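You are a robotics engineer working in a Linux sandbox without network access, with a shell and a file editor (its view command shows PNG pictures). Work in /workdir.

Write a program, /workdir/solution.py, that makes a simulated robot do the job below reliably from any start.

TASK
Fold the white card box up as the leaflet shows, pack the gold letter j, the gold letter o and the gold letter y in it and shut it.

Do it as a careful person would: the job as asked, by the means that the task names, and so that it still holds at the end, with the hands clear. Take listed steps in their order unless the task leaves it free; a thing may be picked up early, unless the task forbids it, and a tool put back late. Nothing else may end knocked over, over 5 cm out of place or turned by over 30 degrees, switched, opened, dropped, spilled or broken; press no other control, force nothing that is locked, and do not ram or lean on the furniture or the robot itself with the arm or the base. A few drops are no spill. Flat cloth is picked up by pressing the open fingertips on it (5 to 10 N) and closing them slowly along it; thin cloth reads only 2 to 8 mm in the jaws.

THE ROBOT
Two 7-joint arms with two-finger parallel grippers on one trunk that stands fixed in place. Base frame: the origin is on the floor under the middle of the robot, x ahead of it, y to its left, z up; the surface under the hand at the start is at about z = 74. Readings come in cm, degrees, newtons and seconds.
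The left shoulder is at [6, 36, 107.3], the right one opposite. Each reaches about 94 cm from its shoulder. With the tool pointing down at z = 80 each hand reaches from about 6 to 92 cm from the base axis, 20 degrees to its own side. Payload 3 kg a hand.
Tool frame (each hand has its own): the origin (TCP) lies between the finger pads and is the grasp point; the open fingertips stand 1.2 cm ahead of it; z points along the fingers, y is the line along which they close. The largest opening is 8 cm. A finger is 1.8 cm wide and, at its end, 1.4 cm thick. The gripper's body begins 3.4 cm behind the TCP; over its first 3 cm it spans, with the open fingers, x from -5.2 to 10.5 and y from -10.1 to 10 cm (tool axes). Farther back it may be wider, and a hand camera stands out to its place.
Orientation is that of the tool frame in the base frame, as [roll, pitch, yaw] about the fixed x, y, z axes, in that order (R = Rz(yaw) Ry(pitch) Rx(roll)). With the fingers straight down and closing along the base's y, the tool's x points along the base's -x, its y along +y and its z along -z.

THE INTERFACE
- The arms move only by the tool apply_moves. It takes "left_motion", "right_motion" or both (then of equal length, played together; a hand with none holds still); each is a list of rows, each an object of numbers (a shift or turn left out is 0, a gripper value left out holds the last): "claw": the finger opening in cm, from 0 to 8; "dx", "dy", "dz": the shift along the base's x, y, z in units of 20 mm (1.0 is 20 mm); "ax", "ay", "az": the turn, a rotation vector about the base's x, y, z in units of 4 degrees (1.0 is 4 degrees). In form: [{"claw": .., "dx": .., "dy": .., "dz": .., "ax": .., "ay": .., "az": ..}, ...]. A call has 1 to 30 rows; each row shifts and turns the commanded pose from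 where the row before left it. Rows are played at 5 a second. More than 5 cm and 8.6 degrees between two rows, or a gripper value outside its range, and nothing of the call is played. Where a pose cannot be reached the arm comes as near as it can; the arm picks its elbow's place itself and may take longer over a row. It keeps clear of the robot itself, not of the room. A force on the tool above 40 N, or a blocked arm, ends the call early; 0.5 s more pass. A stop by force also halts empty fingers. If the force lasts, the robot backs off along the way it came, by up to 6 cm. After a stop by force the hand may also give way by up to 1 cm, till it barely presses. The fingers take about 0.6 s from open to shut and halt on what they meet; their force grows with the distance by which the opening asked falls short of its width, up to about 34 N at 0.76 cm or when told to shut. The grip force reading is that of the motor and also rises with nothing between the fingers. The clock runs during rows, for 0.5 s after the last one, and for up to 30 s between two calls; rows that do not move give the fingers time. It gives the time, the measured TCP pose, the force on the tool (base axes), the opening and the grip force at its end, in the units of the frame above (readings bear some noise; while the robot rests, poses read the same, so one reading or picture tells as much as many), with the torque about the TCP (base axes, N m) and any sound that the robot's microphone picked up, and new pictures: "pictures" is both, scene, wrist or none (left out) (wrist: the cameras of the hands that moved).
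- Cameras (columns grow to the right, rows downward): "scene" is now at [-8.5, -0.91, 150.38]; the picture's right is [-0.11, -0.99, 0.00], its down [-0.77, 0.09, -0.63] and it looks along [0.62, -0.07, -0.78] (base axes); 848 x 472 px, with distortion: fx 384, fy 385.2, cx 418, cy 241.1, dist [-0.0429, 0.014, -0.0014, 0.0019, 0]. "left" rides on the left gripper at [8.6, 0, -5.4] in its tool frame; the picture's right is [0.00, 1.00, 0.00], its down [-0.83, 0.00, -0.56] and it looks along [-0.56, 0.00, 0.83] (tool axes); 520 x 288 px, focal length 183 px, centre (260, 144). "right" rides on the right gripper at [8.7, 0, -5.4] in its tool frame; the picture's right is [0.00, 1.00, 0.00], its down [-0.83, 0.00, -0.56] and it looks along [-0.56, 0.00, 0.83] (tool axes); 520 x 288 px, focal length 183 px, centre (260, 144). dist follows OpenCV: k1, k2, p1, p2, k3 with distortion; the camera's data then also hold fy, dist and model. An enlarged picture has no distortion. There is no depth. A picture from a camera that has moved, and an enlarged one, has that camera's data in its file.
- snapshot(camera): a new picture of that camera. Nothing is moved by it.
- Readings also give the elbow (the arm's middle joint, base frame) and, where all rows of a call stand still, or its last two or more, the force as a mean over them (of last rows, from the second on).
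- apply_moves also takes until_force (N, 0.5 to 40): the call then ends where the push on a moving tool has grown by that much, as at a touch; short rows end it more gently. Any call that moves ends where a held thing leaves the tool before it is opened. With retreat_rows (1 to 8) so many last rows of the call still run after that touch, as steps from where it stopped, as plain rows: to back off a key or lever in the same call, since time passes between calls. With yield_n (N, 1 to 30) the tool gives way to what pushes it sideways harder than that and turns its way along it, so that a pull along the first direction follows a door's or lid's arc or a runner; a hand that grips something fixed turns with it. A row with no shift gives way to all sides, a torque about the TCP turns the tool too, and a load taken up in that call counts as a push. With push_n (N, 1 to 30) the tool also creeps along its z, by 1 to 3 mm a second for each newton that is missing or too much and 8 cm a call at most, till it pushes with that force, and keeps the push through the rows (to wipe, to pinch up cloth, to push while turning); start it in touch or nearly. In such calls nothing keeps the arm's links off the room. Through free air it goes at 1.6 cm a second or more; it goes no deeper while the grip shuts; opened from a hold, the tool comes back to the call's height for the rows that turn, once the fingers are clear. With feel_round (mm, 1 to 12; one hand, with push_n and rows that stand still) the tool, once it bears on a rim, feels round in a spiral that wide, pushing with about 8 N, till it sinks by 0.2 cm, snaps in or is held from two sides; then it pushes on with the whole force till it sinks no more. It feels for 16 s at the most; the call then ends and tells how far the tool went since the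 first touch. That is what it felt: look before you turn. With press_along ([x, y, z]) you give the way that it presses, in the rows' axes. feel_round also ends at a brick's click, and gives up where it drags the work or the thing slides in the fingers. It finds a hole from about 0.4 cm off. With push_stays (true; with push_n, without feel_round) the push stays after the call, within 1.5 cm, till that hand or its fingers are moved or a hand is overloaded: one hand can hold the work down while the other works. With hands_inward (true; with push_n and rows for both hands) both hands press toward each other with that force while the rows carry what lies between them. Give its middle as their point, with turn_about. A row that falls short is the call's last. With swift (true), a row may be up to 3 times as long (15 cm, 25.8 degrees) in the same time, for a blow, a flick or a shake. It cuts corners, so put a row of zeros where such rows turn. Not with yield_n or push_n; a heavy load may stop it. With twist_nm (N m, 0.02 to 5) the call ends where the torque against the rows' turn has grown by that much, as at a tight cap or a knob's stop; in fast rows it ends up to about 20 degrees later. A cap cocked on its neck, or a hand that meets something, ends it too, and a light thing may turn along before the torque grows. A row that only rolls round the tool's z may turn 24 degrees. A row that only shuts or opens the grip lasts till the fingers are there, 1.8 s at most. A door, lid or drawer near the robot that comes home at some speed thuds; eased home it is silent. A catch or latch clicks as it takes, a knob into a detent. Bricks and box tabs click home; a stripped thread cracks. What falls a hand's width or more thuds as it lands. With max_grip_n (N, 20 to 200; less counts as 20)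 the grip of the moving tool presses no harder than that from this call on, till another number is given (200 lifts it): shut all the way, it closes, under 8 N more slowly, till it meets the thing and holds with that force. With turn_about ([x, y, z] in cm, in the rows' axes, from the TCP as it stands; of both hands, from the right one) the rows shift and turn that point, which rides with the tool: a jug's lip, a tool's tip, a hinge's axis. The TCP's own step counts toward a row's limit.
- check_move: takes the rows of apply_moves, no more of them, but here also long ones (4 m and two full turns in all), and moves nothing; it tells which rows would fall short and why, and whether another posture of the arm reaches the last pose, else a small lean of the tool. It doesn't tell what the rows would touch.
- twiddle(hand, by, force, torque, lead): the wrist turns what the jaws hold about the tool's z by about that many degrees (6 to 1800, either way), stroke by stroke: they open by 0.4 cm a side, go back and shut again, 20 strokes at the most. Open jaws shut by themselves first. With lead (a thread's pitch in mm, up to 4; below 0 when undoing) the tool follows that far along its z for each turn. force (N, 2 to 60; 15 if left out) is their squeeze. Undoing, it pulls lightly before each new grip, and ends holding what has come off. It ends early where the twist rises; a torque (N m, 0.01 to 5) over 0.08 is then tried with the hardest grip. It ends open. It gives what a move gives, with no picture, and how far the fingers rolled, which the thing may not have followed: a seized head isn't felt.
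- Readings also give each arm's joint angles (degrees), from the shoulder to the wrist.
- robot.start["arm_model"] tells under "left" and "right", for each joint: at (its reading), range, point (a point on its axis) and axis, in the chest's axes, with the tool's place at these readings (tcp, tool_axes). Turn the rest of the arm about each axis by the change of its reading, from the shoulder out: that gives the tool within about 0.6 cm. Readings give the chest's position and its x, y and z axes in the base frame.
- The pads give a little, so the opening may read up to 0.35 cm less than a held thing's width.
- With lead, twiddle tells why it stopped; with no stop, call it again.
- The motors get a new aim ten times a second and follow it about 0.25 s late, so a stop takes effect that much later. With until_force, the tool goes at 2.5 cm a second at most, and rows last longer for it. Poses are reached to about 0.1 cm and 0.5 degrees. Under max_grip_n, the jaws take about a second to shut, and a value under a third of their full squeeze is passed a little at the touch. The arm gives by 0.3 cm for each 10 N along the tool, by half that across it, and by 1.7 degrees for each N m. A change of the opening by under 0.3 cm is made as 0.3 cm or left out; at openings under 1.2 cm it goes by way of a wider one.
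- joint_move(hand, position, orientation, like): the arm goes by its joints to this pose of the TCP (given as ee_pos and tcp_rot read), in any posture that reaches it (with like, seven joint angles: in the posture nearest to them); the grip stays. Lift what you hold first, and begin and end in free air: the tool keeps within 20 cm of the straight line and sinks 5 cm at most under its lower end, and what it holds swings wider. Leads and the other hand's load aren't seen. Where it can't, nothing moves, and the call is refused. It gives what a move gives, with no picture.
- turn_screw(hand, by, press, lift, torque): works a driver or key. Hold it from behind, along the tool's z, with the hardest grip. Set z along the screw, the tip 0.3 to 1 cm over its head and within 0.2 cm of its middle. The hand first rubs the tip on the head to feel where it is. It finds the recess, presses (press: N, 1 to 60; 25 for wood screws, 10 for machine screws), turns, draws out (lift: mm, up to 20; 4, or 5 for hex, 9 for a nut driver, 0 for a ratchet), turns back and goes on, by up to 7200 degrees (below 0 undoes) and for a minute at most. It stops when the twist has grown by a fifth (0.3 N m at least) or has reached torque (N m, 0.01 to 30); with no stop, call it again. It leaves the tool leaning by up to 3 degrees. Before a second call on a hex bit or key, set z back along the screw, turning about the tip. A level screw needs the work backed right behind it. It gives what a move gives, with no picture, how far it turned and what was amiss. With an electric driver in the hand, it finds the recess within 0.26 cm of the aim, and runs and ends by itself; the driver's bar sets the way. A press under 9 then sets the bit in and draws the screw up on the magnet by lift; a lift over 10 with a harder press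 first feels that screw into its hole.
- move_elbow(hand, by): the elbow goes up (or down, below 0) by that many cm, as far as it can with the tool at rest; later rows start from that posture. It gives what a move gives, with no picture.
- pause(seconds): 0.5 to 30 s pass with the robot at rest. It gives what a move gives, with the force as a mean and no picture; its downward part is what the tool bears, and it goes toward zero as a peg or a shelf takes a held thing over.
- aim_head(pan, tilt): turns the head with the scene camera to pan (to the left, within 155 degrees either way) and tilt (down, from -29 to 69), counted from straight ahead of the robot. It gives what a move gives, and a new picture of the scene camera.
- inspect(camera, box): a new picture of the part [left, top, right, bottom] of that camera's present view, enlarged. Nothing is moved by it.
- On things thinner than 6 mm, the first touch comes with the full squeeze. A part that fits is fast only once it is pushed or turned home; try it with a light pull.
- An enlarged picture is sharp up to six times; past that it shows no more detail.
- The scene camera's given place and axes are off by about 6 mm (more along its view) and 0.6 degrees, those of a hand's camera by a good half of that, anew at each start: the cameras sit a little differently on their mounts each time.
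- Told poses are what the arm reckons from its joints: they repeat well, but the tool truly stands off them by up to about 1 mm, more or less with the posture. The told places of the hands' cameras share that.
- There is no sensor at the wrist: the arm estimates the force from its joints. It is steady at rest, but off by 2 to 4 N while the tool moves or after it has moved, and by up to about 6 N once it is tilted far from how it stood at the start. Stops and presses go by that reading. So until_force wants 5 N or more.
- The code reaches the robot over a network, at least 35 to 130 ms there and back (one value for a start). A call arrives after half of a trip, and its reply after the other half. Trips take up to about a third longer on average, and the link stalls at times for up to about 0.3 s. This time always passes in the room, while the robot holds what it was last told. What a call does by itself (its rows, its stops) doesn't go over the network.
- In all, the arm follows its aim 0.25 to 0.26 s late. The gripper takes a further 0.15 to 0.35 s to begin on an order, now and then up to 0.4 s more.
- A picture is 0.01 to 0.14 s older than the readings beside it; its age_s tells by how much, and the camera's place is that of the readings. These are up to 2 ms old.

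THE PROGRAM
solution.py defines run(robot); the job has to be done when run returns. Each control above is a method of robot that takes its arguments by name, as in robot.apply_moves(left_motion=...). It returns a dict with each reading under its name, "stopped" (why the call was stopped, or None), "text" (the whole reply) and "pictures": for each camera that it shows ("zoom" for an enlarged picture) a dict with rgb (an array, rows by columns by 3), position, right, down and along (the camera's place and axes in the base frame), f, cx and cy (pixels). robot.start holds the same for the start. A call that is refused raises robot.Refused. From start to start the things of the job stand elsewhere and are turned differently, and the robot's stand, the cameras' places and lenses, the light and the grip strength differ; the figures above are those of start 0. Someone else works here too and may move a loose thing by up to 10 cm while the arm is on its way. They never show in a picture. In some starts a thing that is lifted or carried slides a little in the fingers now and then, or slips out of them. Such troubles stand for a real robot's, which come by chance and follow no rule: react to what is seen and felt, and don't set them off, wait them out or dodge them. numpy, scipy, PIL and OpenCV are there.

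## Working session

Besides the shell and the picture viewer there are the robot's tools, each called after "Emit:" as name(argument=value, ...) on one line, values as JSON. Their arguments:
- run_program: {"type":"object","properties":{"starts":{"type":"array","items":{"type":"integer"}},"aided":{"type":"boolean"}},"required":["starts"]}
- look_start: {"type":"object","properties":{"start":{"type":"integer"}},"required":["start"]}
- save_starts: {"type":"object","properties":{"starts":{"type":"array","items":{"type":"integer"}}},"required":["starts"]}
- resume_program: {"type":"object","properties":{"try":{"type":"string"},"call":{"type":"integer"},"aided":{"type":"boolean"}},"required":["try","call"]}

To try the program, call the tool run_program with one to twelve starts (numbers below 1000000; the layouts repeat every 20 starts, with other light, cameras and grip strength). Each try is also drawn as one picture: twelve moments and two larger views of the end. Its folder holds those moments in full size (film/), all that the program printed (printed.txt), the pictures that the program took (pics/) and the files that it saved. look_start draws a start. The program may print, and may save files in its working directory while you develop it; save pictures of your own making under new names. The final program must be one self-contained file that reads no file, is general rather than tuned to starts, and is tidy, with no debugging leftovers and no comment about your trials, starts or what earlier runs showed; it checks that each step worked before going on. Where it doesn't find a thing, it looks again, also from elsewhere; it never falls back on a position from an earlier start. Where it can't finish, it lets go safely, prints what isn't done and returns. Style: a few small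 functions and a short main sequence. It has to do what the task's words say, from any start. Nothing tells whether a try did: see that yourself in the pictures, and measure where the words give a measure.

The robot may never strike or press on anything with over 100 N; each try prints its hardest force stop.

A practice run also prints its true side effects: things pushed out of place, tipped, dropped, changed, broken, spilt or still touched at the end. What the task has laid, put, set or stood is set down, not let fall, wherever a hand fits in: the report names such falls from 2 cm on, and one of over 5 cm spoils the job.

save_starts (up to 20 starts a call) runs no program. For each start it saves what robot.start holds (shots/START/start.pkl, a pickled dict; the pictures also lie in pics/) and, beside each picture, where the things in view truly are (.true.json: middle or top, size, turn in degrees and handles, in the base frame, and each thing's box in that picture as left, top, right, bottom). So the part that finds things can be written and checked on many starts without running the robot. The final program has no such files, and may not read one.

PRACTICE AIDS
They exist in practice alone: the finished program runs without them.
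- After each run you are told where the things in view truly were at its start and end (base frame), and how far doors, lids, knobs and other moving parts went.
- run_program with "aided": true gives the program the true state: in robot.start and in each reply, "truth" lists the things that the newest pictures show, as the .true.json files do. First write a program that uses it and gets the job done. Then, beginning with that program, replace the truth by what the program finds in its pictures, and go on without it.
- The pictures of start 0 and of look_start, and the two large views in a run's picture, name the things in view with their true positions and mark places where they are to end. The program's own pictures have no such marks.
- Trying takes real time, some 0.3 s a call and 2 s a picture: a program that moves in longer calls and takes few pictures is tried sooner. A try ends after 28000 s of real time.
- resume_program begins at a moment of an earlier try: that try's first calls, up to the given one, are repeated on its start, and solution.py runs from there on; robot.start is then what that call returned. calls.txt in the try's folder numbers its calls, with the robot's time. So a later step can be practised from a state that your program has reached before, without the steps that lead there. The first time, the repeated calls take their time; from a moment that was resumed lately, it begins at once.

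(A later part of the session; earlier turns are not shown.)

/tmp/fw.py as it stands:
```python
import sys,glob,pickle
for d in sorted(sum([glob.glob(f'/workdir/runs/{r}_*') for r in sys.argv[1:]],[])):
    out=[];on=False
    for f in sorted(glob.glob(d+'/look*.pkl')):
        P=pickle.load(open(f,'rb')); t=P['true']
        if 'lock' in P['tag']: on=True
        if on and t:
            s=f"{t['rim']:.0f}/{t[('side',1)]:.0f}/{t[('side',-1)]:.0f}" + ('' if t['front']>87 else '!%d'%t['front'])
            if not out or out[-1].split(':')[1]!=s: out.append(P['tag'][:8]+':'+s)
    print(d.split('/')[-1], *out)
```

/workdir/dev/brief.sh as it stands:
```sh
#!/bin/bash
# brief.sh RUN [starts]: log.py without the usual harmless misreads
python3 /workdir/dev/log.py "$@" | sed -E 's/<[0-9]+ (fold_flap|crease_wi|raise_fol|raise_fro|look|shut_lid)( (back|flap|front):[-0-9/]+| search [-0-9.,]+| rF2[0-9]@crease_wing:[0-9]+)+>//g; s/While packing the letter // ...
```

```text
truly, at the start (base frame, cm): white card box middle [44.9, -10.7, 75.3], turned 176.0 degrees; gold letter j middle [61.5, 16.8, 76.0], turned -103.0 degrees; white card box inside top [44.9, -10.9, 75.5], turned 176.0 degrees; gold letter o middle [46.4, 19.4, 76.0], turned 61.0 degrees; gold letter y middle [36.9, 17.2, 76.0], turned -87.0 degrees; red t-shirt middle [66.0, 42.5, 77.6], its own corners (two of the hem, then the upper outer ends) [[65.6, 50.4, 74.5], [66.4, 43.2, 74.5], [56.2, 37.6, 74.5], [73.7, 48.0, 74.5]], the middle of its top edge [63.7, 34.1, 74.9], 20% lying open; box leaflet middle [71.2, -15.0, 88.5], turned -94.0 degrees; white card box back wall middle [44.2, -21.5, 75.3], turned to -0.0 degrees (shut 90.0, open 0.0); white card box left back ear middle [55.5, -22.1, 75.3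], turned to 0.0 degrees (shut 90.0, open 0.0); shirt basket middle [65.1, 42.8, 78.0], turned -180.0 degrees; white card box left side middle [56.2, -11.4, 75.3], turned to -0.0 degrees (shut 90.0, open 0.0); packing board middle [55.5, -14.0, 74.6], turned -94.0 degrees; white card box lid middle [43.6, -31.8, 75.3], turned to 0.0 degrees (shut 90.0, open 0.0); white card box left lid wing middle [53.8, -32.8, 75.3], turned to 0.0 degrees (shut 90.0, open 0.0); white card box right back ear middle [33.0, -20.7, 75.3], turned to 0.0 degrees (shut 90.0, open 0.0); white card box right side middle [33.6, -10.0, 75.3], turned to -0.0 degrees (shut 90.0, open 0.0)
truly, at the end (base frame, cm): white card box wall top middle [46.0, -3.5, 80.7], turned to 82.8 degrees (shut 90.0, open 0.0); white card box front wall middle [46.1, -3.2, 78.0], turned to 89.5 degrees (shut 90.0, open 0.0); white card box inner wall middle [46.0, -3.9, 78.1], turned to 96.4 degrees (shut 90.0, open 0.0); white card box lid flap middle [46.0, -4.3, 77.8], turned to 85.1 degrees (shut 90.0, open 0.0); white card box lid middle [45.4, -12.0, 80.3], turned to 94.7 degrees (shut 90.0, open 0.0); white card box right lid wing middle [37.4, -11.2, 78.3], turned to 93.9 degrees (shut 90.0, open 0.0); white card box right side middle [36.8, -10.7, 78.0], turned to 89.7 degrees (shut 90.0, open 0.0); white card box left side middle [54.1, -11.9, 78.0], turned to 89.7 degrees (shut 90.0, open 0.0); white card box back wall middle [44.9, -19.6, 78.0], turned to 87.8 degrees (shut 90.0, open 0.0); packing board middle [55.6, -14.1, 74.6], turned -94.0 degrees; box leaflet middle [71.2, -15.0, 88.5], turned -94.0 degrees
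truly, parts that move: white card box back wall turns from 90 (shut) to 0 (open) degrees: -0 at the start, -0.2 to 90.5 on the way, 87.8 at the end; white card box left back ear turns from 90 (shut) to 0 (open) degrees: 0 at the start, -16.3 to 156 on the way, 89.5 at the end; white card box left side turns from 90 (shut) to 0 (open) degrees: -0 at the start, -0.1 to 143.5 on the way, 89.7 at the end; white card box lid turns from 90 (shut) to 0 (open) degrees: 0 at the start, -2.8 to 94.7 on the way, 94.7 at the end; white card box left lid wing turns from 90 (shut) to 0 (open) degrees: 0 at the start, 0 to 154.7 on the way, 90 at the end; white card box right back ear turns from 90 (shut) to 0 (open) degrees: 0 at the start, -20.7 to 156.2 on the way, 89.6 at the end; white card box right side turns from 90 (shut) to 0 (open) degrees: -0 at the start, -0.1 to 145.3 on the way, 89.7 at the end; white card box lid flap turns from 90 (shut) to 0 (open) degrees: 0 at the start, -9.1 to 115.2 on the way, 85.1 at the end

start 127: the program ran to its end; ended at 876 s after 360 calls; force stops 0; side effects: none; picture: runs/084_start127/film.png
truly, at the start (base frame, cm): white card box middle [53.1, -7.3, 75.3], turned -180.0 degrees; gold letter j middle [71.1, 22.9, 76.0], turned 23.0 degrees; white card box inside top [53.1, -7.5, 75.5], turned -180.0 degrees; gold letter o middle [60.6, 16.5, 76.0], turned -51.0 degrees; gold letter y middle [39.5, 17.7, 76.0], turned -178.0 degrees; white card box left back ear middle [64.4, -18.1, 75.3], turned to 0.0 degrees (shut 90.0, open 0.0); box leaflet middle [79.6, -10.0, 88.5], turned -90.0 degrees; white card box back wall middle [53.1, -18.2, 75.3], turned to -0.0 degrees (shut 90.0, open 0.0);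 white card box left lid wing middle [63.3, -28.8, 75.3], turned to 0.0 degrees (shut 90.0, open 0.0); white card box lid middle [53.1, -28.5, 75.3], turned to 0.0 degrees (shut 90.0, open 0.0); packing board middle [63.9, -10.0, 74.6], turned -90.0 degrees; white card box left side middle [64.4, -7.3, 75.3], turned to -0.0 degrees (shut 90.0, open 0.0); white card box inner wall middle [53.1, 9.4, 75.3], turned to -0.0 degrees (shut 90.0, open 0.0); white card box right back ear middle [41.8, -18.1, 75.3], turned to 0.0 degrees (shut 90.0, open 0.0); white card box wall top middle [53.1, 6.5, 75.3], turned to -0.0 degrees (shut 90.0, open 0.0); white card box right lid wing middle [42.9, -28.8, 75.3], turned to 0.0 degrees (shut 90.0, open 0.0)
truly, at the end (base frame, cm): white card box wall top middle [50.4, -0.8, 80.7], turned to 83.2 degrees (shut 90.0, open 0.0); white card box front wall middle [50.4, -0.5, 78.0], turned to 89.5 degrees (shut 90.0, open 0.0); white card box inner wall middle [50.5, -1.2, 78.1], turned to 96.0 degrees (shut 90.0, open 0.0); white card box lid flap middle [50.5, -1.7, 77.8], turned to 85.1 degrees (shut 90.0, open 0.0); white card box lid middle [51.3, -9.3, 80.3], turned to 94.7 degrees (shut 90.0, open 0.0); white card box left side middle [59.8, -7.8, 78.0], turned to 89.7 degrees (shut 90.0, open 0.0); white card box right side middle [42.6, -9.5, 78.0], turned to 89.7 degrees (shut 90.0, open 0.0); white card box back wall middle [52.0, -16.9, 78.0], turned to 87.8 degrees (shut 90.0, open 0.0); packing board middle [63.9, -10.1, 74.6], turned -90.0 degrees; box leaflet middle [79.6, -10.1, 88.5], turned -90.0 degrees
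truly, parts that move: white card box left back ear turns from 90 (shut) to 0 (open) degrees: 0 at the start, -18.6 to 158.1 on the way, 89.5 at the end; white card box back wall turns from 90 (shut) to 0 (open) degrees: -0 at the start, -2.3 to 90.6 on the way, 87.8 at the end; white card box left lid wing turns from 90 (shut) to 0 (open) degrees: 0 at the start, 0 to 161.2 on the way, 93.5 at the end; white card box lid turns from 90 (shut) to 0 (open) degrees: 0 at the start, -1 to 94.7 on the way, 94.7 at the end; white card box left side turns from 90 (shut) to 0 (open) degrees: -0 at the start, -0 to 144.5 on the way, 89.7 at the end; white card box inner wall turns from 90 (shut) to 0 (open) degrees: -0 at the start, -3.8 to 106.3 on the way, 96 at the end; white card box right back ear turns from 90 (shut) to 0 (open) degrees: 0 at the start, -18.7 to 154.2 on the way, 89.7 at the end; white card box wall top turns from 90 (shut) to 0 (open) degrees: -0 at the start, -0.5 to 98 on the way, 83.2 at the end

start 131: the program ran to its end; ended at 988 s after 406 calls; force stops 0; side effects: none; picture: runs/084_start131/film.png
truly, at the start (base frame, cm): white card box middle [54.5, -9.1, 75.3], turned -176.0 degrees; gold letter j middle [65.1, 21.3, 76.0], turned -134.0 degrees; white card box inside top [54.5, -9.2, 75.5], turned -176.0 degrees; gold letter o middle [51.9, 18.9, 76.0], turned 61.0 degrees; gold letter y middle [39.6, 16.3, 76.0], turned -136.0 degrees; white card box back wall middle [55.3, -19.9, 75.3], turned to -0.0 degrees (shut 90.0, open 0.0); white card box right side middle [43.2, -9.9, 75.3], turned to -0.0 degrees (shut 90.0, open 0.0); white card box right back ear middle [44.0, -20.6, 75.3], turned to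 0.0 degrees (shut 90.0, open 0.0); white card box left side middle [65.8, -8.2, 75.3], turned to -0.0 degrees (shut 90.0, open 0.0); white card box front wall middle [53.7, 1.7, 75.3], turned to -0.0 degrees (shut 90.0, open 0.0); packing board middle [65.5, -10.9, 74.6], turned -86.0 degrees; white card box left back ear middle [66.6, -19.0, 75.3], turned to 0.0 degrees (shut 90.0, open 0.0); white card box lid middle [56.0, -30.1, 75.3], turned to 0.0 degrees (shut 90.0, open 0.0); white card box right front ear middle [42.5, 0.9, 75.3], turned to -0.0 degrees (shut 90.0, open 0.0); white card box right lid wing middle [45.9, -31.2, 75.3], turned to 0.0 degrees (shut 90.0, open 0.0); white card box wall top middle [53.5, 4.7, 75.3], turned to -0.0 degrees (shut 90.0, open 0.0)
truly, at the end (base frame, cm): white card box wall top middle [50.7, 0.2, 80.7], turned to 74.8 degrees (shut 90.0, open 0.0); white card box front wall middle [50.7, 0.5, 78.0], turned to 89.7 degrees (shut 90.0, open 0.0); white card box inner wall middle [50.7, -0.2, 78.2], turned to 104.2 degrees (shut 90.0, open 0.0); white card box lid flap middle [50.7, -0.7, 77.8], turned to 85.1 degrees (shut 90.0, open 0.0); white card box lid middle [51.0, -8.4, 80.3], turned to 94.7 degrees (shut 90.0, open 0.0); white card box left side middle [59.6, -7.3, 78.0], turned to 90.7 degrees (shut 90.0, open 0.0); white card box right lid wing middle [42.8, -8.5, 78.3], turned to 89.8 degrees (shut 90.0, open 0.0); white card box right side middle [42.3, -8.0, 78.0], turned to 89.7 degrees (shut 90.0, open 0.0); white card box back wall middle [51.3, -15.9, 78.0], turned to 87.8 degrees (shut 90.0, open 0.0); packing board middle [65.5, -11.0, 74.6], turned -86.0 degrees; box leaflet middle [81.2, -9.9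, 88.5], turned -86.0 degrees
truly, parts that move: white card box back wall turns from 90 (shut) to 0 (open) degrees: -0 at the start, -2.4 to 90.5 on the way, 87.8 at the end; white card box right side turns from 90 (shut) to 0 (open) degrees: -0 at the start, -1.2 to 143.6 on the way, 89.7 at the end; white card box right back ear turns from 90 (shut) to 0 (open) degrees: 0 at the start, -16.4 to 154 on the way, 89.9 at the end; white card box left side turns from 90 (shut) to 0 (open) degrees: -0 at the start, -0.1 to 144 on the way, 90.7 at the end; white card box front wall turns from 90 (shut) to 0 (open) degrees: -0 at the start, -0.1 to 90.6 on the way, 89.7 at the end; white card box left back ear turns from 90 (shut) to 0 (open) degrees: 0 at the start, -17.4 to 157.4 on the way, 89.5 at the end; white card box lid turns from 90 (shut) to 0 (open) degrees: 0 at the start, -1.1 to 94.7 on the way, 94.7 at the end; white card box right front ear turns from 90 (shut) to 0 (open) degrees: -0 at the start, -16.2 to 152.2 on the way, 89.6 at the end

start 134: the program ran to its end; ended at 895 s after 365 calls; force stops 0; side effects: none; picture: runs/084_start134/film.png
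truly, at the start (base frame, cm): white card box middle [52.7, -5.0, 75.3], turned 180.0 degrees; gold letter j middle [63.6, 19.4, 76.0], turned 2.0 degrees; white card box inside top [52.7, -5.2, 75.5], turned 180.0 degrees; gold letter o middle [48.3, 22.2, 76.0], turned -177.0 degrees; gold letter y middle [71.3, 24.2, 76.0], turned 177.0 degrees; white card box back wall middle [52.6, -15.9, 75.3], turned to -0.0 degrees (shut 90.0, open 0.0); red t-shirt middle [76.0, 47.5, 77.6], its own corners (two of the hem, then the upper outer ends) [[75.6, 55.4, 74.5], [76.4, 48.2, 74.5], [66.2, 42.6, 74.5], [83.7, 53.0, 74.5]], the middle of its top edge [73.7, 39.1, 74.9], 20% lying open; box leaflet middle [79.2, -7.9, 88.5], turned -90.0 degrees; white card box left side middle [64.0, -5.1, 75.3], turned to -0.0 degrees (shut 90.0, open 0.0); shirt basket middle [75.1, 47.8, 78.0], turned 180.0 degrees; white card box left back ear middle [63.9, -15.9, 75.3], turned to 0.0 degrees (shut 90.0, open 0.0); packing board middle [63.5, -7.8, 74.6], turned -90.0 degrees; white card box right side middle [41.4, -5.0, 75.3], turned to -0.0 degrees (shut 90.0, open 0.0); white card box right back ear middle [41.3, -15.7, 75.3], turned to 0.0 degrees (shut 90.0, open 0.0); white card box front wall middle [52.8, 5.8, 75.3], turned to -0.0 degrees (shut 90.0, open 0.0); white card box lid middle [52.6, -26.2, 75.3], turned to 0.0 degrees (shut 90.0, open 0.0)
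truly, at the end (base frame, cm): white card box wall top middle [49.1, 1.1, 80.7], turned to 82.5 degrees (shut 90.0, open 0.0); white card box front wall middle [49.1, 1.4, 78.0], turned to 89.5 degrees (shut 90.0, open 0.0); white card box inner wall middle [49.1, 0.7, 78.1], turned to 96.6 degrees (shut 90.0, open 0.0); white card box lid flap middle [49.2, 0.3, 77.8], turned to 85.1 degrees (shut 90.0, open 0.0); white card box lid middle [49.7, -7.5, 80.3], turned to 94.7 degrees (shut 90.0, open 0.0); white card box left side middle [58.3, -6.2, 78.0], turned to 89.9 degrees (shut 90.0, open 0.0); white card box right lid wing middle [41.6, -7.7, 78.3], turned to 93.9 degrees (shut 90.0, open 0.0); white card box right side middle [41.0, -7.3, 78.0], turned to 89.7 degrees (shut 90.0, open 0.0); white card box back wall middle [50.1, -15.0, 78.0], turned to 87.8 degrees (shut 90.0, open 0.0); packing board middle [63.5, -7.8, 74.6], turned -90.0 degrees; box leaflet middle [79.2, -7.9, 88.5], turned -90.0 degrees
truly, parts that move: white card box back wall turns from 90 (shut) to 0 (open) degrees: -0 at the start, -2.3 to 90.5 on the way, 87.8 at the end; white card box left side turns from 90 (shut) to 0 (open) degrees: -0 at the start, -0 to 146.4 on the way, 89.9 at the end; white card box left back ear turns from 90 (shut) to 0 (open) degrees: 0 at the start, -23.6 to 155.4 on the way, 89.5 at the end; white card box right side turns from 90 (shut) to 0 (open) degrees: -0 at the start, -0.5 to 143.5 on the way, 89.7 at the end; white card box right back ear turns from 90 (shut) to 0 (open) degrees: 0 at the start, -16.2 to 157.3 on the way, 89.7 at the end; white card box front wall turns from 90 (shut) to 0 (open) degrees: -0 at the start, -0.1 to 90.6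 on the way, 89.5 at the end; white card box lid turns from 90 (shut) to 0 (open) degrees: 0 at the start, -2.8 to 94.7 on the way, 94.7 at the end; white card box lid flap turns from 90 (shut) to 0 (open) degrees: 0 at the start, -9.9 to 115.3 on the way, 85.1 at the end

start 135: the program ran to its end; ended at 899 s after 372 calls; force stops 0; side effects: none; picture: runs/084_start135/film.png
truly, at the start (base frame, cm): white card box middle [47.0, -5.7, 75.3], turned 174.0 degrees; gold letter j middle [60.8, 18.8, 76.0], turned -147.0 degrees; white card box inside top [47.0, -5.9, 75.5], turned 174.0 degrees; gold letter o middle [49.7, 17.6, 76.0], turned -141.0 degrees; gold letter y middle [38.1, 22.5, 76.0], turned 47.0 degrees; box leaflet middle [73.1, -10.9, 88.5], turned -96.0 degrees; white card box left back ear middle [57.2, -17.5, 75.3], turned to 0.0 degrees (shut 90.0, open 0.0); white card box left side middle [58.3, -6.8, 75.3], turned to -0.0 degrees (shut 90.0, open 0.0); packing board middle [57.5, -9.4, 74.6], turned -96.0 degrees; white card box back wall middle [45.9, -16.5, 75.3], turned to -0.0 degrees (shut 90.0, open 0.0); white card box inner wall middle [48.6, 11.0, 75.3], turned to -0.0 degrees (shut 90.0, open 0.0); white card box left lid wing middle [55.1, -28.1, 75.3], turned to 0.0 degrees (shut 90.0, open 0.0); white card box left front ear middle [59.3, 3.9, 75.3], turned to -0.0 degrees (shut 90.0, open 0.0); white card box wall top middle [48.3, 8.0, 75.3], turned to -0.0 degrees (shut 90.0, open 0.0); white card box lid middle [44.9, -26.7, 75.3], turned to 0.0 degrees (shut 90.0, open 0.0); white card box front wall middle [48.0, 5.1, 75.3], turned to -0.0 degrees (shut 90.0, open 0.0)
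truly, at the end (base frame, cm): white card box wall top middle [47.2, 0.1, 80.7], turned to 82.0 degrees (shut 90.0, open 0.0); white card box front wall middle [47.2, 0.4, 78.0], turned to 89.5 degrees (shut 90.0, open 0.0); white card box inner wall middle [47.1, -0.3, 78.1], turned to 97.1 degrees (shut 90.0, open 0.0); white card box lid middle [46.5, -8.4, 80.3], turned to 94.7 degrees (shut 90.0, open 0.0); white card box right lid wing middle [38.5, -7.6, 78.3], turned to 95.1 degrees (shut 90.0, open 0.0); white card box right side middle [37.9, -7.1, 78.0], turned to 89.7 degrees (shut 90.0, open 0.0); white card box left side middle [55.2, -8.4, 78.0], turned to 89.9 degrees (shut 90.0, open 0.0); white card box back wall middle [45.9, -16.0, 78.0], turned to 87.8 degrees (shut 90.0, open 0.0); packing board middle [57.5, -9.5, 74.6], turned -96.0 degrees; box leaflet middle [73.1, -11.0, 88.5], turned -96.0 degrees; red t-shirt middle [66.0, 42.5, 77.6], its own corners (two of the hem, then the upper outer ends) [[65.6, 50.4, 74.5], [66.4, 43.2, 74.5], [56.2, 37.6, 74.5], [73.7, 48.0, 74.5]], the middle of its top edge [63.7, 34.1, 74.9], 20% lying open; shirt basket middle [65.1, 42.8, 78.0], turned 180.0 degrees
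truly, parts that move: white card box left back ear turns from 90 (shut) to 0 (open) degrees: 0 at the start, -23.3 to 155.5 on the way, 89.5 at the end; white card box left side turns from 90 (shut) to 0 (open) degrees: -0 at the start, -0.1 to 146.3 on the way, 89.9 at the end; white card box back wall turns from 90 (shut) to 0 (open) degrees: -0 at the start, -2.4 to 90.6 on the way, 87.8 at the end; white card box inner wall turns from 90 (shut) to 0 (open) degrees: -0 at the start, -5.7 to 107.2 on the way, 97.1 at the end; white card box left lid wing turns from 90 (shut) to 0 (open) degrees: 0 at the start, 0 to 160.5 on the way, 93.4 at the end; white card box left front ear turns from 90 (shut) to 0 (open) degrees: -0 at the start, -23.1 to 146.6 on the way, 89.6 at the end; white card box wall top turns from 90 (shut) to 0 (open) degrees: -0 at the start, -0.5 to 96.9 on the way, 82 at the end; white card box lid turns from 90 (shut) to 0 (open) degrees: 0 at the start, -1.1 to 94.7 on the way, 94.7 at the end

start 138: the program ran to its end; ended at 1005 s after 421 calls; force stops 0; side effects: none; picture: runs/084_start138/film.png
truly, at the start (base frame, cm): white card box middle [48.3, -16.4, 75.3], turned -177.0 degrees; gold letter j middle [67.4, 15.5, 76.0], turned 178.0 degrees; white card box inside top [48.3, -16.6, 75.5], turned -177.0 degrees; gold letter o middle [59.4, 8.5, 76.0], turned 80.0 degrees; gold letter y middle [36.2, 3.8, 76.0], turned -52.0 degrees; white card box back wall middle [48.8, -27.2, 75.3], turned to -0.0 degrees (shut 90.0, open 0.0); white card box lid middle [49.4, -37.5, 75.3], turned to 0.0 degrees (shut 90.0, open 0.0); white card box left back ear middle [60.1, -26.5, 75.3], turned to 0.0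 degrees (shut 90.0, open 0.0); white card box right back ear middle [37.5, -27.8, 75.3], turned to 0.0 degrees (shut 90.0, open 0.0); white card box left lid wing middle [59.6, -37.3, 75.3], turned to 0.0 degrees (shut 90.0, open 0.0); white card box left side middle [59.6, -15.8, 75.3], turned to -0.0 degrees (shut 90.0, open 0.0); white card box right lid wing middle [39.2, -38.4, 75.3], turned to 0.0 degrees (shut 90.0, open 0.0); white card box inner wall middle [47.4, 0.3, 75.3], turned to 0.0 degrees (shut 90.0, open 0.0); white card box right side middle [37.0, -17.0, 75.3], turned to 0.0 degrees (shut 90.0, open 0.0); packing board middle [60.3, -14.1, 74.6], turned -88.0 degrees; white card box wall top middle [47.5, -2.6, 75.3], turned to -0.0 degrees (shut 90.0, open 0.0)
truly, at the end (base frame, cm): white card box wall top middle [46.6, -7.9, 80.7], turned to 75.7 degrees (shut 90.0, open 0.0); white card box front wall middle [46.6, -7.5, 78.0], turned to 89.7 degrees (shut 90.0, open 0.0); white card box inner wall middle [46.7, -8.2, 78.2], turned to 103.3 degrees (shut 90.0, open 0.0); white card box lid flap middle [46.7, -8.7, 77.8], turned to 85.2 degrees (shut 90.0, open 0.0); white card box lid middle [47.7, -16.3, 80.3], turned to 94.6 degrees (shut 90.0, open 0.0); white card box left side middle [56.2, -14.6, 78.0], turned to 89.8 degrees (shut 90.0, open 0.0); white card box right side middle [39.0, -16.7, 78.0], turned to 89.7 degrees (shut 90.0, open 0.0); white card box back wall middle [48.6, -23.9, 78.0], turned to 87.8 degrees (shut 90.0, open 0.0); packing board middle [60.3, -14.1, 74.6], turned -88.0 degrees; box leaflet middle [75.9, -13.4, 88.5], turned -88.0 degrees
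truly, parts that move: white card box back wall turns from 90 (shut) to 0 (open) degrees: -0 at the start, -0.2 to 90.5 on the way, 87.8 at the end; white card box lid turns from 90 (shut) to 0 (open) degrees: 0 at the start, -1.1 to 94.6 on the way, 94.6 at the end; white card box left back ear turns from 90 (shut) to 0 (open) degrees: 0 at the start, -16.6 to 152.9 on the way, 89.5 at the end; white card box right back ear turns from 90 (shut) to 0 (open) degrees: 0 at the start, -20.1 to 157.2 on the way, 90.2 at the end; white card box left lid wing turns from 90 (shut) to 0 (open) degrees: 0 at the start, 0 to 162.1 on the way, 94.6 at the end; white card box left side turns from 90 (shut) to 0 (open) degrees: -0 at the start, -0 to 143.7 on the way, 89.8 at the end; white card box right lid wing turns from 90 (shut) to 0 (open) degrees: 0 at the start, 0 to 160 on the way, 92.9 at the end; white card box inner wall turns from 90 (shut) to 0 (open) degrees: 0 at the start, -0.9 to 123.8 on the way, 103.3 at the end
```

```bash
cd /workdir; cat src/*.py > dev/good_084.py; python3 /tmp/fw.py 084 | cut -c1-250 | sed -E 's#/[0-9]+/[0-9]+##g; s/[a-z_]+://g'; dev/brief.sh 084 124 131 138 | cut -c1-1200; for d in runs/084_*; do echo -n "$(basename $d | cut -c10-) "; for l in j o y; do grep -E "^[0-9]+ $l " $d/log.txt | tail -1 | awk '{printf "%s %s %s | ", $2,$5,$6}'; done; grep -c While $d/log.txt; done
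```

```text
084_start120 81 82 81 82 82
084_start121 86 85 84 83 83
084_start122 80 81 80 80 80
084_start123 82 83 83
084_start124 80 82
084_start125 80 79 80 81
084_start126 81 81 82 81 82 83 83
084_start127 86 85 84 83 83
084_start131 79 77 75 74 73 72 44!51 78 77 75 75
084_start134 87 86 85 84 83 82 82
084_start135 80 81 82 82
084_start138 79 77 76 74 73 72 44!51 79 78 76 76
== 124: surv z75.11 look 26 26 84 85 87 92 88 89 -0/31/4 43/30/3 90/80/99C 36/-0 36/-2/54 {While trying to fold wing: stopped in row 2 (right hand): the arm was blocked (arm near the robot's body); the commanded pose is now the measured one} 38/-2/0 <216 fold_wing fold_wing:865 stopped in row 2 (right hand): the arm was blocked (arm near t back_off:428 stopped in row 1 (right hand): the arm was blocked (arm near t> 38/-1/54 38/-1/65 -0/-0/90 -0/-0/92 0/8 j:16,31 j:y-15 {j: the hand met something on its way down} 26/8 j:None j:16,31 j:16,31 j:y-195 {j: the hand met something on its way down} 26/8 j:None j:16,31 j:16,31 j:y-128 j:-2.2,3.3 grip 5.02/6.0 o:4,29 o:y-174 o:-1.7,-3.9 grip 3.45/7.3 y:12,23 y:y-9 {y: it slid in the fingers} 26/8 <347 look grip 1.13/3.5> y:None y:1,23 y:1,23 y:y-189 {y: it slid in the fingers} 26/8 <361 look p 1.09/4.3> y:None y:1,23(ERR0.4) y:1,23(ERR0.4) y:y-78 y:4.6,-0.0 grip 4.94/7.0 26/8 {404 t999 shut_lid a-316 back=88 lid=95 back=88 lid=95 mv 4.1,0.0,-5 err -4.86 -0.01 1.8 front:50/90 back:22/88 lid:-33/95 flap:61/85 wN:86/91 search -12.5,-1.0,1} {While trying to lock front wall: STOP limit at 56 N} {414 t1027 lock_front_wall a-352 front=90 rim=82 inn
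== 131: surv z75.18 look 26 28 84 84 89 90 86 92 -0/7/30 44/10/24 90/79/100 <179 lock_fron k_front_wall:726 click, click> 36/2 36/1/55 look 36/-0/54 look 21/1/64(mv -0.2,4.1,-2) 90/78/101C 0/0/93 0/0/90 27/8 j:16,28 j:y-45 j:-1.8,3.3 p 1.1/4.2 o:2,26 o:y-33 o:-1.3,-3.9 p 3.4/7.7 y:-10,24 y:y-228 y:4.6,-0.8 p 1.12/4.0 27/8 88/95/88/95 
== 138: surv z75.17 look 27 27 85 84 88 92 87 89 -0/13/22 44/15/21 90/79/100 <184 lock_fron lF20@lock_front_wall:726 C> 34/3 34/2/55 look 34/3/54 look 20/3/63(mv 0.4,2.9,-1) 90/79/100C 0/1/95 -0/1/94 30/4 j:24,28 j:y-96 j:-2.2,3.2 grip 1.16/3.4 o:15,22(ERR0.3) o:y-21 {o: it slid in the fingers} 30/4 <367 look grip 3.56/6.3> o:None o:5,22(ERR0.3) o:5,22(ERR0.3) o:y-201 o:-1.5,-3.9 grip 3.56/6.0 y:-9,21 y:y-78 y:4.4,-0.3 grip 5.02/6.7 30/4 88/95/88/95 
120 j -2.1,3.2,1.1,268 t0 | o -1.4,-3.7,1.1,93 t0 | y 4.4,-0.3,1.1,181 t0 | 0
121 j -2.0,3.9,1.2,86 t0 | o -0.8,-3.7,1.2,92 t0 | y 4.3,-0.1,1.2,356 t0 | 1
122 j -2.4,3.6,1.2,270 t0 | o -1.4,-3.6,1.2,94 t0 | y 4.4,-0.3,1.2,359 t0 | 0
123 j -1.7,3.4,1.2,269 t0 | o -1.5,-3.7,1.2,92 t0 | y 4.3,0.0,1.2,180 t0 | 0
124 j -2.1,3.3,1.2,267 t0 | o -1.5,-3.6,1.2,77 t0 | y 4.6,-0.1,1.2,2 t0 | 20
125 j -1.8,3.5,1.1,269 t0 | o -1.4,-3.8,1.1,92 t0 | y 4.6,-0.1,1.1,179 t0 | 1
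126 j -2.3,3.3,1.2,266 t0 | o -1.5,-3.8,1.2,270 t0 | y 4.8,-0.0,1.2,0 t0 | 0
127 j -1.9,3.5,1.1,270 t0 | o -1.6,-3.7,1.1,91 t0 | y 4.4,-0.1,1.1,180 t0 | 1
131 j -1.8,3.5,1.1,270 t0 | o -1.3,-3.8,1.1,273 t0 | y 4.4,-0.7,1.1,360 t0 | 0
134 j -2.3,3.8,1.1,270 t0 | o -1.4,-3.8,1.1,274 t0 | y 4.5,0.0,1.1,358 t0 | 0
135 j -1.9,3.5,1.2,270 t0 | o -1.1,-3.9,1.2,89 t0 | y 4.6,-0.5,1.2,1 t0 | 1
138 j -2.1,3.5,1.1,270 t0 | o -1.4,-3.7,1.1,273 t0 | y 4.4,-0.2,1.1,358 t0 | 1
```

```bash
cd /workdir/runs; for s in 131 122; do grep seat_tabs 084_start$s/trace.txt | awk '{printf "%s %s %s %s %s| ", $1,$5,$6,$7,$8 $9 $10} NR%5==0{print ""}' | sed -E 's/g0[^|]*//g' | cut -c1-220; done; cd 084_start124; awk '$1>=372 && $1<=405' trace.txt | sed -E 's/ g[0-9.]+\/[0-9.]+//g; s/ +/ /g' | cut -c1-150; tail -n +$(grep -n "^404 " log.txt | cut -d: -f1) log.txt | cut -c1-130 | grep -v While | head -20
```

```text
172 -3.02 85.81] F[0 10]| 173 -3.03 82.7 ] F[110]| 174 -3.08 82.17] F[1 10]| 175 -3.12 82.14] F[0 26]| 176 -3.07 85.01] F[ 01-2]| 
279 -0.1 85.96] F[0 00]| 280 -0.12 82.76] F[3 02]| 281 -0.18 82.19] F[2 12]| 282 -0.16 82.16] F[2 18]| 283 2.00e-02 8.49e+01] F[ 20-1]| 
319 -0.34 85.97] F[2 20]| 320 -0.36 82.76] F[1 00]| 321 -0.36 82.22] F[1 12]| 322 -0.4 82.19] F[0 28]| 323 -0.31 84.96] F[ 22-1]| 
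378 -0.87 85.98] F[1 30]g5.06/0.0| 379 -0.85 82.8 ] F[200]| 380 -0.89 82.23] F[1 02]| 381 -0.91 82.2 ] F[018]| 382 -0.76 84.97] F[ 21-2]| 
162 -9.77 85.77] F[-1 10]| 163 -9.73 82.55] F[ 0-20]| 164 -9.75 82.14] F[1 21]| 165 -9.79 82.11] F[0 36]| 166 -9.63 84.91] F[1 00]| 
265 -9.94 85.91] F[-1 -11]| 266 -9.96 82.75] F[1 11]| 267 51.33 -10.05 82.17] F[020]| 268 51.25 -10.02 82.13] F[105]| 269 -9.83 84.57] F[0 11]| 
320 51.4 -10.12 85.98] F[010]| 321 51.37 -10.14 82.76] F[110]| 322 51.41 -10.11 82.15] F[-112]| 323 51.42 -10.15 82.13] F[-227]| 324 51.35 -10.08 84.92] F[12| 
372 set_down:1160 l [56.95 -2.81 77.53] F[-1 1 2] q[-19 79 71 99 -82 70 -84]
373 set_down:1161 l [56.82 -2.66 86.15] F[1 0 1] q[-22 73 78 102 -76 75 -84]
374 picture_from:1091 l [53.59 -2.9 95.08] F[0 0 1] q[-26 61 82 107 -63 76 -13]
375 park:495 l [53.17 11.1 97.07] F[0 1 1] q[-56 64 93 126 -64 70 -21] r [ 54.39 -27.79 100.17] F[ 2 4 -1] q[-83 54 99 132 -51 67 -48]
376 seat_tabs:702 l [53.35 4.03 85.81] F[-1 0 2] q[-34 65 76 117 -73 68 -12]
377 seat_tabs:703 l [53.41 4.02 82.62] F[0 0 1] q[-33 67 73 116 -75 65 -12]
378 seat_tabs:703 l [53.44 3.98 82.07] F[0 0 2] q[-33 68 72 116 -76 65 -11]
379 seat_tabs:704 l [53.44 3.98 82.04] F[-1 -1 8] q[-33 68 72 116 -76 65 -11]
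380 seat_tabs:705 l [53.43 4.21 84.87] F[0 0 1] q[-34 65 75 117 -73 66 -12]
381 press_front:783 l [53.32 6.3 85.61] F[0 0 1] q[-58 86 71 130 -74 28 -34]
382 press_front:784 l [53.3 6.33 82.35] F[-2 0 2] q[-55 84 65 128 -72 22 -37]
383 press_front:784 l [53.36 6.37 81.38] F[-1 0 3] q[-54 84 64 128 -72 21 -37]
384 press_front:785 l [53.4 6.43 81.13] F[-2 3 14] q[-54 84 64 128 -72 21 -38]
385 swing_lid_over:929 r [ 54.51 -30.26 82.35] F[ 0 -2 -1] q[-86 82 71 132 -52 45 -72]
386 swing_lid_over:930 r [ 53.93 -12.51 92.99] F[ 1 -1 0] q[-68 74 80 135 -52 35 -48]
387 swing_lid_over:931 r [ 53.96 -12.6 82.67] F[ 0 -1 0] q[-62 78 67 132 -59 27 -51]
388 swing_lid_over:932 r [54.07 -5.61 86.12] F[2 0 0] q[-46 62 69 127 -59 30 -28]
389 swing_lid_over:932 r [53.88 -8.93 84.22] F[ 1 -1 0] q[-42 49 60 132 -35 19 38]
390 shut_lid:950 l [53.14 10.36 81.59] F[-1 -1 1] q[-59 80 64 132 -66 21 -43]
391 shut_lid:953 l [53.34 9.93 90.62] F[0 0 1] q[-59 63 78 133 -60 36 -31]
392 shut_lid:954 r [53.78 -8.21 82.7 ] F[ 2 -2 3] q[-39 50 58 132 -36 17 38]
393 shut_lid:955 l [53.51 4.58 84.97] F[-1 5 1] q[-42 60 68 126 -66 35 -21]
394 shut_lid:956 l [53.5 5.22 82.5 ] F[-1 4 2] q[-41 61 65 125 -68 33 -21] r [53.87 -8.4 80.54] F[ 1 -5 5] q[-37 52 54 130 -38 16 39]
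395 shut_lid:958 l [53.28 9.7 88.57] F[-1 0 0] q[-54 58 75 131 -62 39 -27]
396 shut_lid:959 r [53.79 -8.18 79.39] F[ 1 0 10] q[-36 53 53 130 -39 14 38]
398 shut_lid:961 r [ 53.94 -12.13 86.26] F[ 0 1 -2] q[-52 49 66 135 -35 23 34]
399 park:494 r [ 53.99 -12.06 87.03] F[ 0 -1 -1] q[-52 49 68 135 -34 25 34]
400 park:495 l [53.37 11.13 97.16] F[-1 1 0] q[-57 48 89 128 -52 58 -28] r [ 54.44 -27.75 100.08] F[ 1 1 -2] q[-83 54 99 132 -50 67 -48]
404 park:495 l [45.69 10.27 97.13] F[-1 1 1] q[-60 68 99 137 -66 72 -16] r [ 44.37 -28.66 100.14] F[ 1 0 -1] q[-94 75 110 148 -61 80 -33]
405 hold_side:643 r [62.29 -7.1 81.94] F[1 0 6] q[-38 79 75 106 -78 61 -25]
404 t999 shut_lid a-316 back=88 lid=95 back=88 lid=95 mv 4.1,0.0,-5 err -4.86 -0.01 1.8 front:50/90 rim:44/82 inner:68/98 back:22/
414 t1027 lock_front_wall a-352 front=90 rim=82 inner=98 mv 4.9,0.1,-2 err -5.49 -0.17 -0.6 front:28/90 rim:22/82 inner:33/98 back
424 t1053 lock_front_wall a-238 front=90 rim=82 inner=98 mv 5.5,0.5,1 err -6.63 0.05 0.4 front:29/90 rim:24/82 inner:32/98 back:20
434 t1077 lock_front_wall a-304 front=90 rim=82 inner=98 mv 6.6,0.2,-0 err -6.79 -0.07 0.8 front:29/90 rim:23/82 inner:31/98 back:
444 t1103 lock_front_wall a-343 front=90 rim=82 inner=98 mv 6.8,0.3,-1 err -7.06 -0.03 1.5 front:29/90 rim:23/82 inner:31/98 back:
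453 t1124 shut_lid a-337 back=88 lid=95 back=88 lid=95 mv 7.1,0.2,-1 err -7.06 0.14 1.5 front:29/90 rim:24/82 inner:32/98 back:20/
463 t1150 lock_front_wall a-245 front=90 rim=82 inner=98 mv 7.1,0.0,-1 err -7.13 0.14 1.7 front:28/90 rim:24/82 inner:31/98 back:2
473 t1175 lock_front_wall a-258 front=90 rim=82 inner=97 mv 7.1,0.0,-2 err -7.18 0.10 1.5 front:29/90 rim:24/82 inner:32/97 back:1
483 t1200 lock_front_wall a-366 front=90 rim=82 inner=97 mv 7.2,0.1,-2 err -7.16 0.20 2.4 front:29/90 rim:24/82 inner:32/97 back:2
493 t1225 lock_front_wall a-270 front=90 rim=82 inner=97 mv 7.2,-0.1,-2 err -7.12 0.21 2.3 front:30/90 rim:28/82 inner:30/97 back:
502 t1245 shut_lid a-346 back=88 lid=95 back=88 lid=95 mv 7.1,-0.1,-2 err -7.20 0.22 2.5 front:28/90 rim:28/82 inner:30/97 back:-1
512 t1271 lock_front_wall a-348 front=90 rim=82 inner=97 mv 7.2,-0.2,-3 err -7.24 0.29 1.8 front:28/90 rim:28/82 inner:30/97 back:
522 t1295 lock_front_wall a-303 front=90 rim=82 inner=97 mv 7.2,-0.1,-2 err -7.16 0.38 1.2 front:5/90 rim:10/82 inner:1/97 back:0/
532 t1320 lock_front_wall a-336 front=90 rim=82 inner=97 mv 7.2,-0.2,-1 err -7.19 0.48 1.3 front:4/90 rim:12/82 inner:-6/97 back:-
542 t1345 lock_front_wall a-443 front=90 rim=82 inner=97 mv 5.0,-0.1,-4 err -4.98 0.22 3.6 front:6/90 rim:7/82 inner:5/97 back:-2/
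551 t1366 shut_lid a-430 back=88 lid=95 back=88 lid=95 mv 5.0,-0.0,-4 err -9.84 1.24 2.0 front:8/90 rim:8/82 inner:5/97 back:81/88
```

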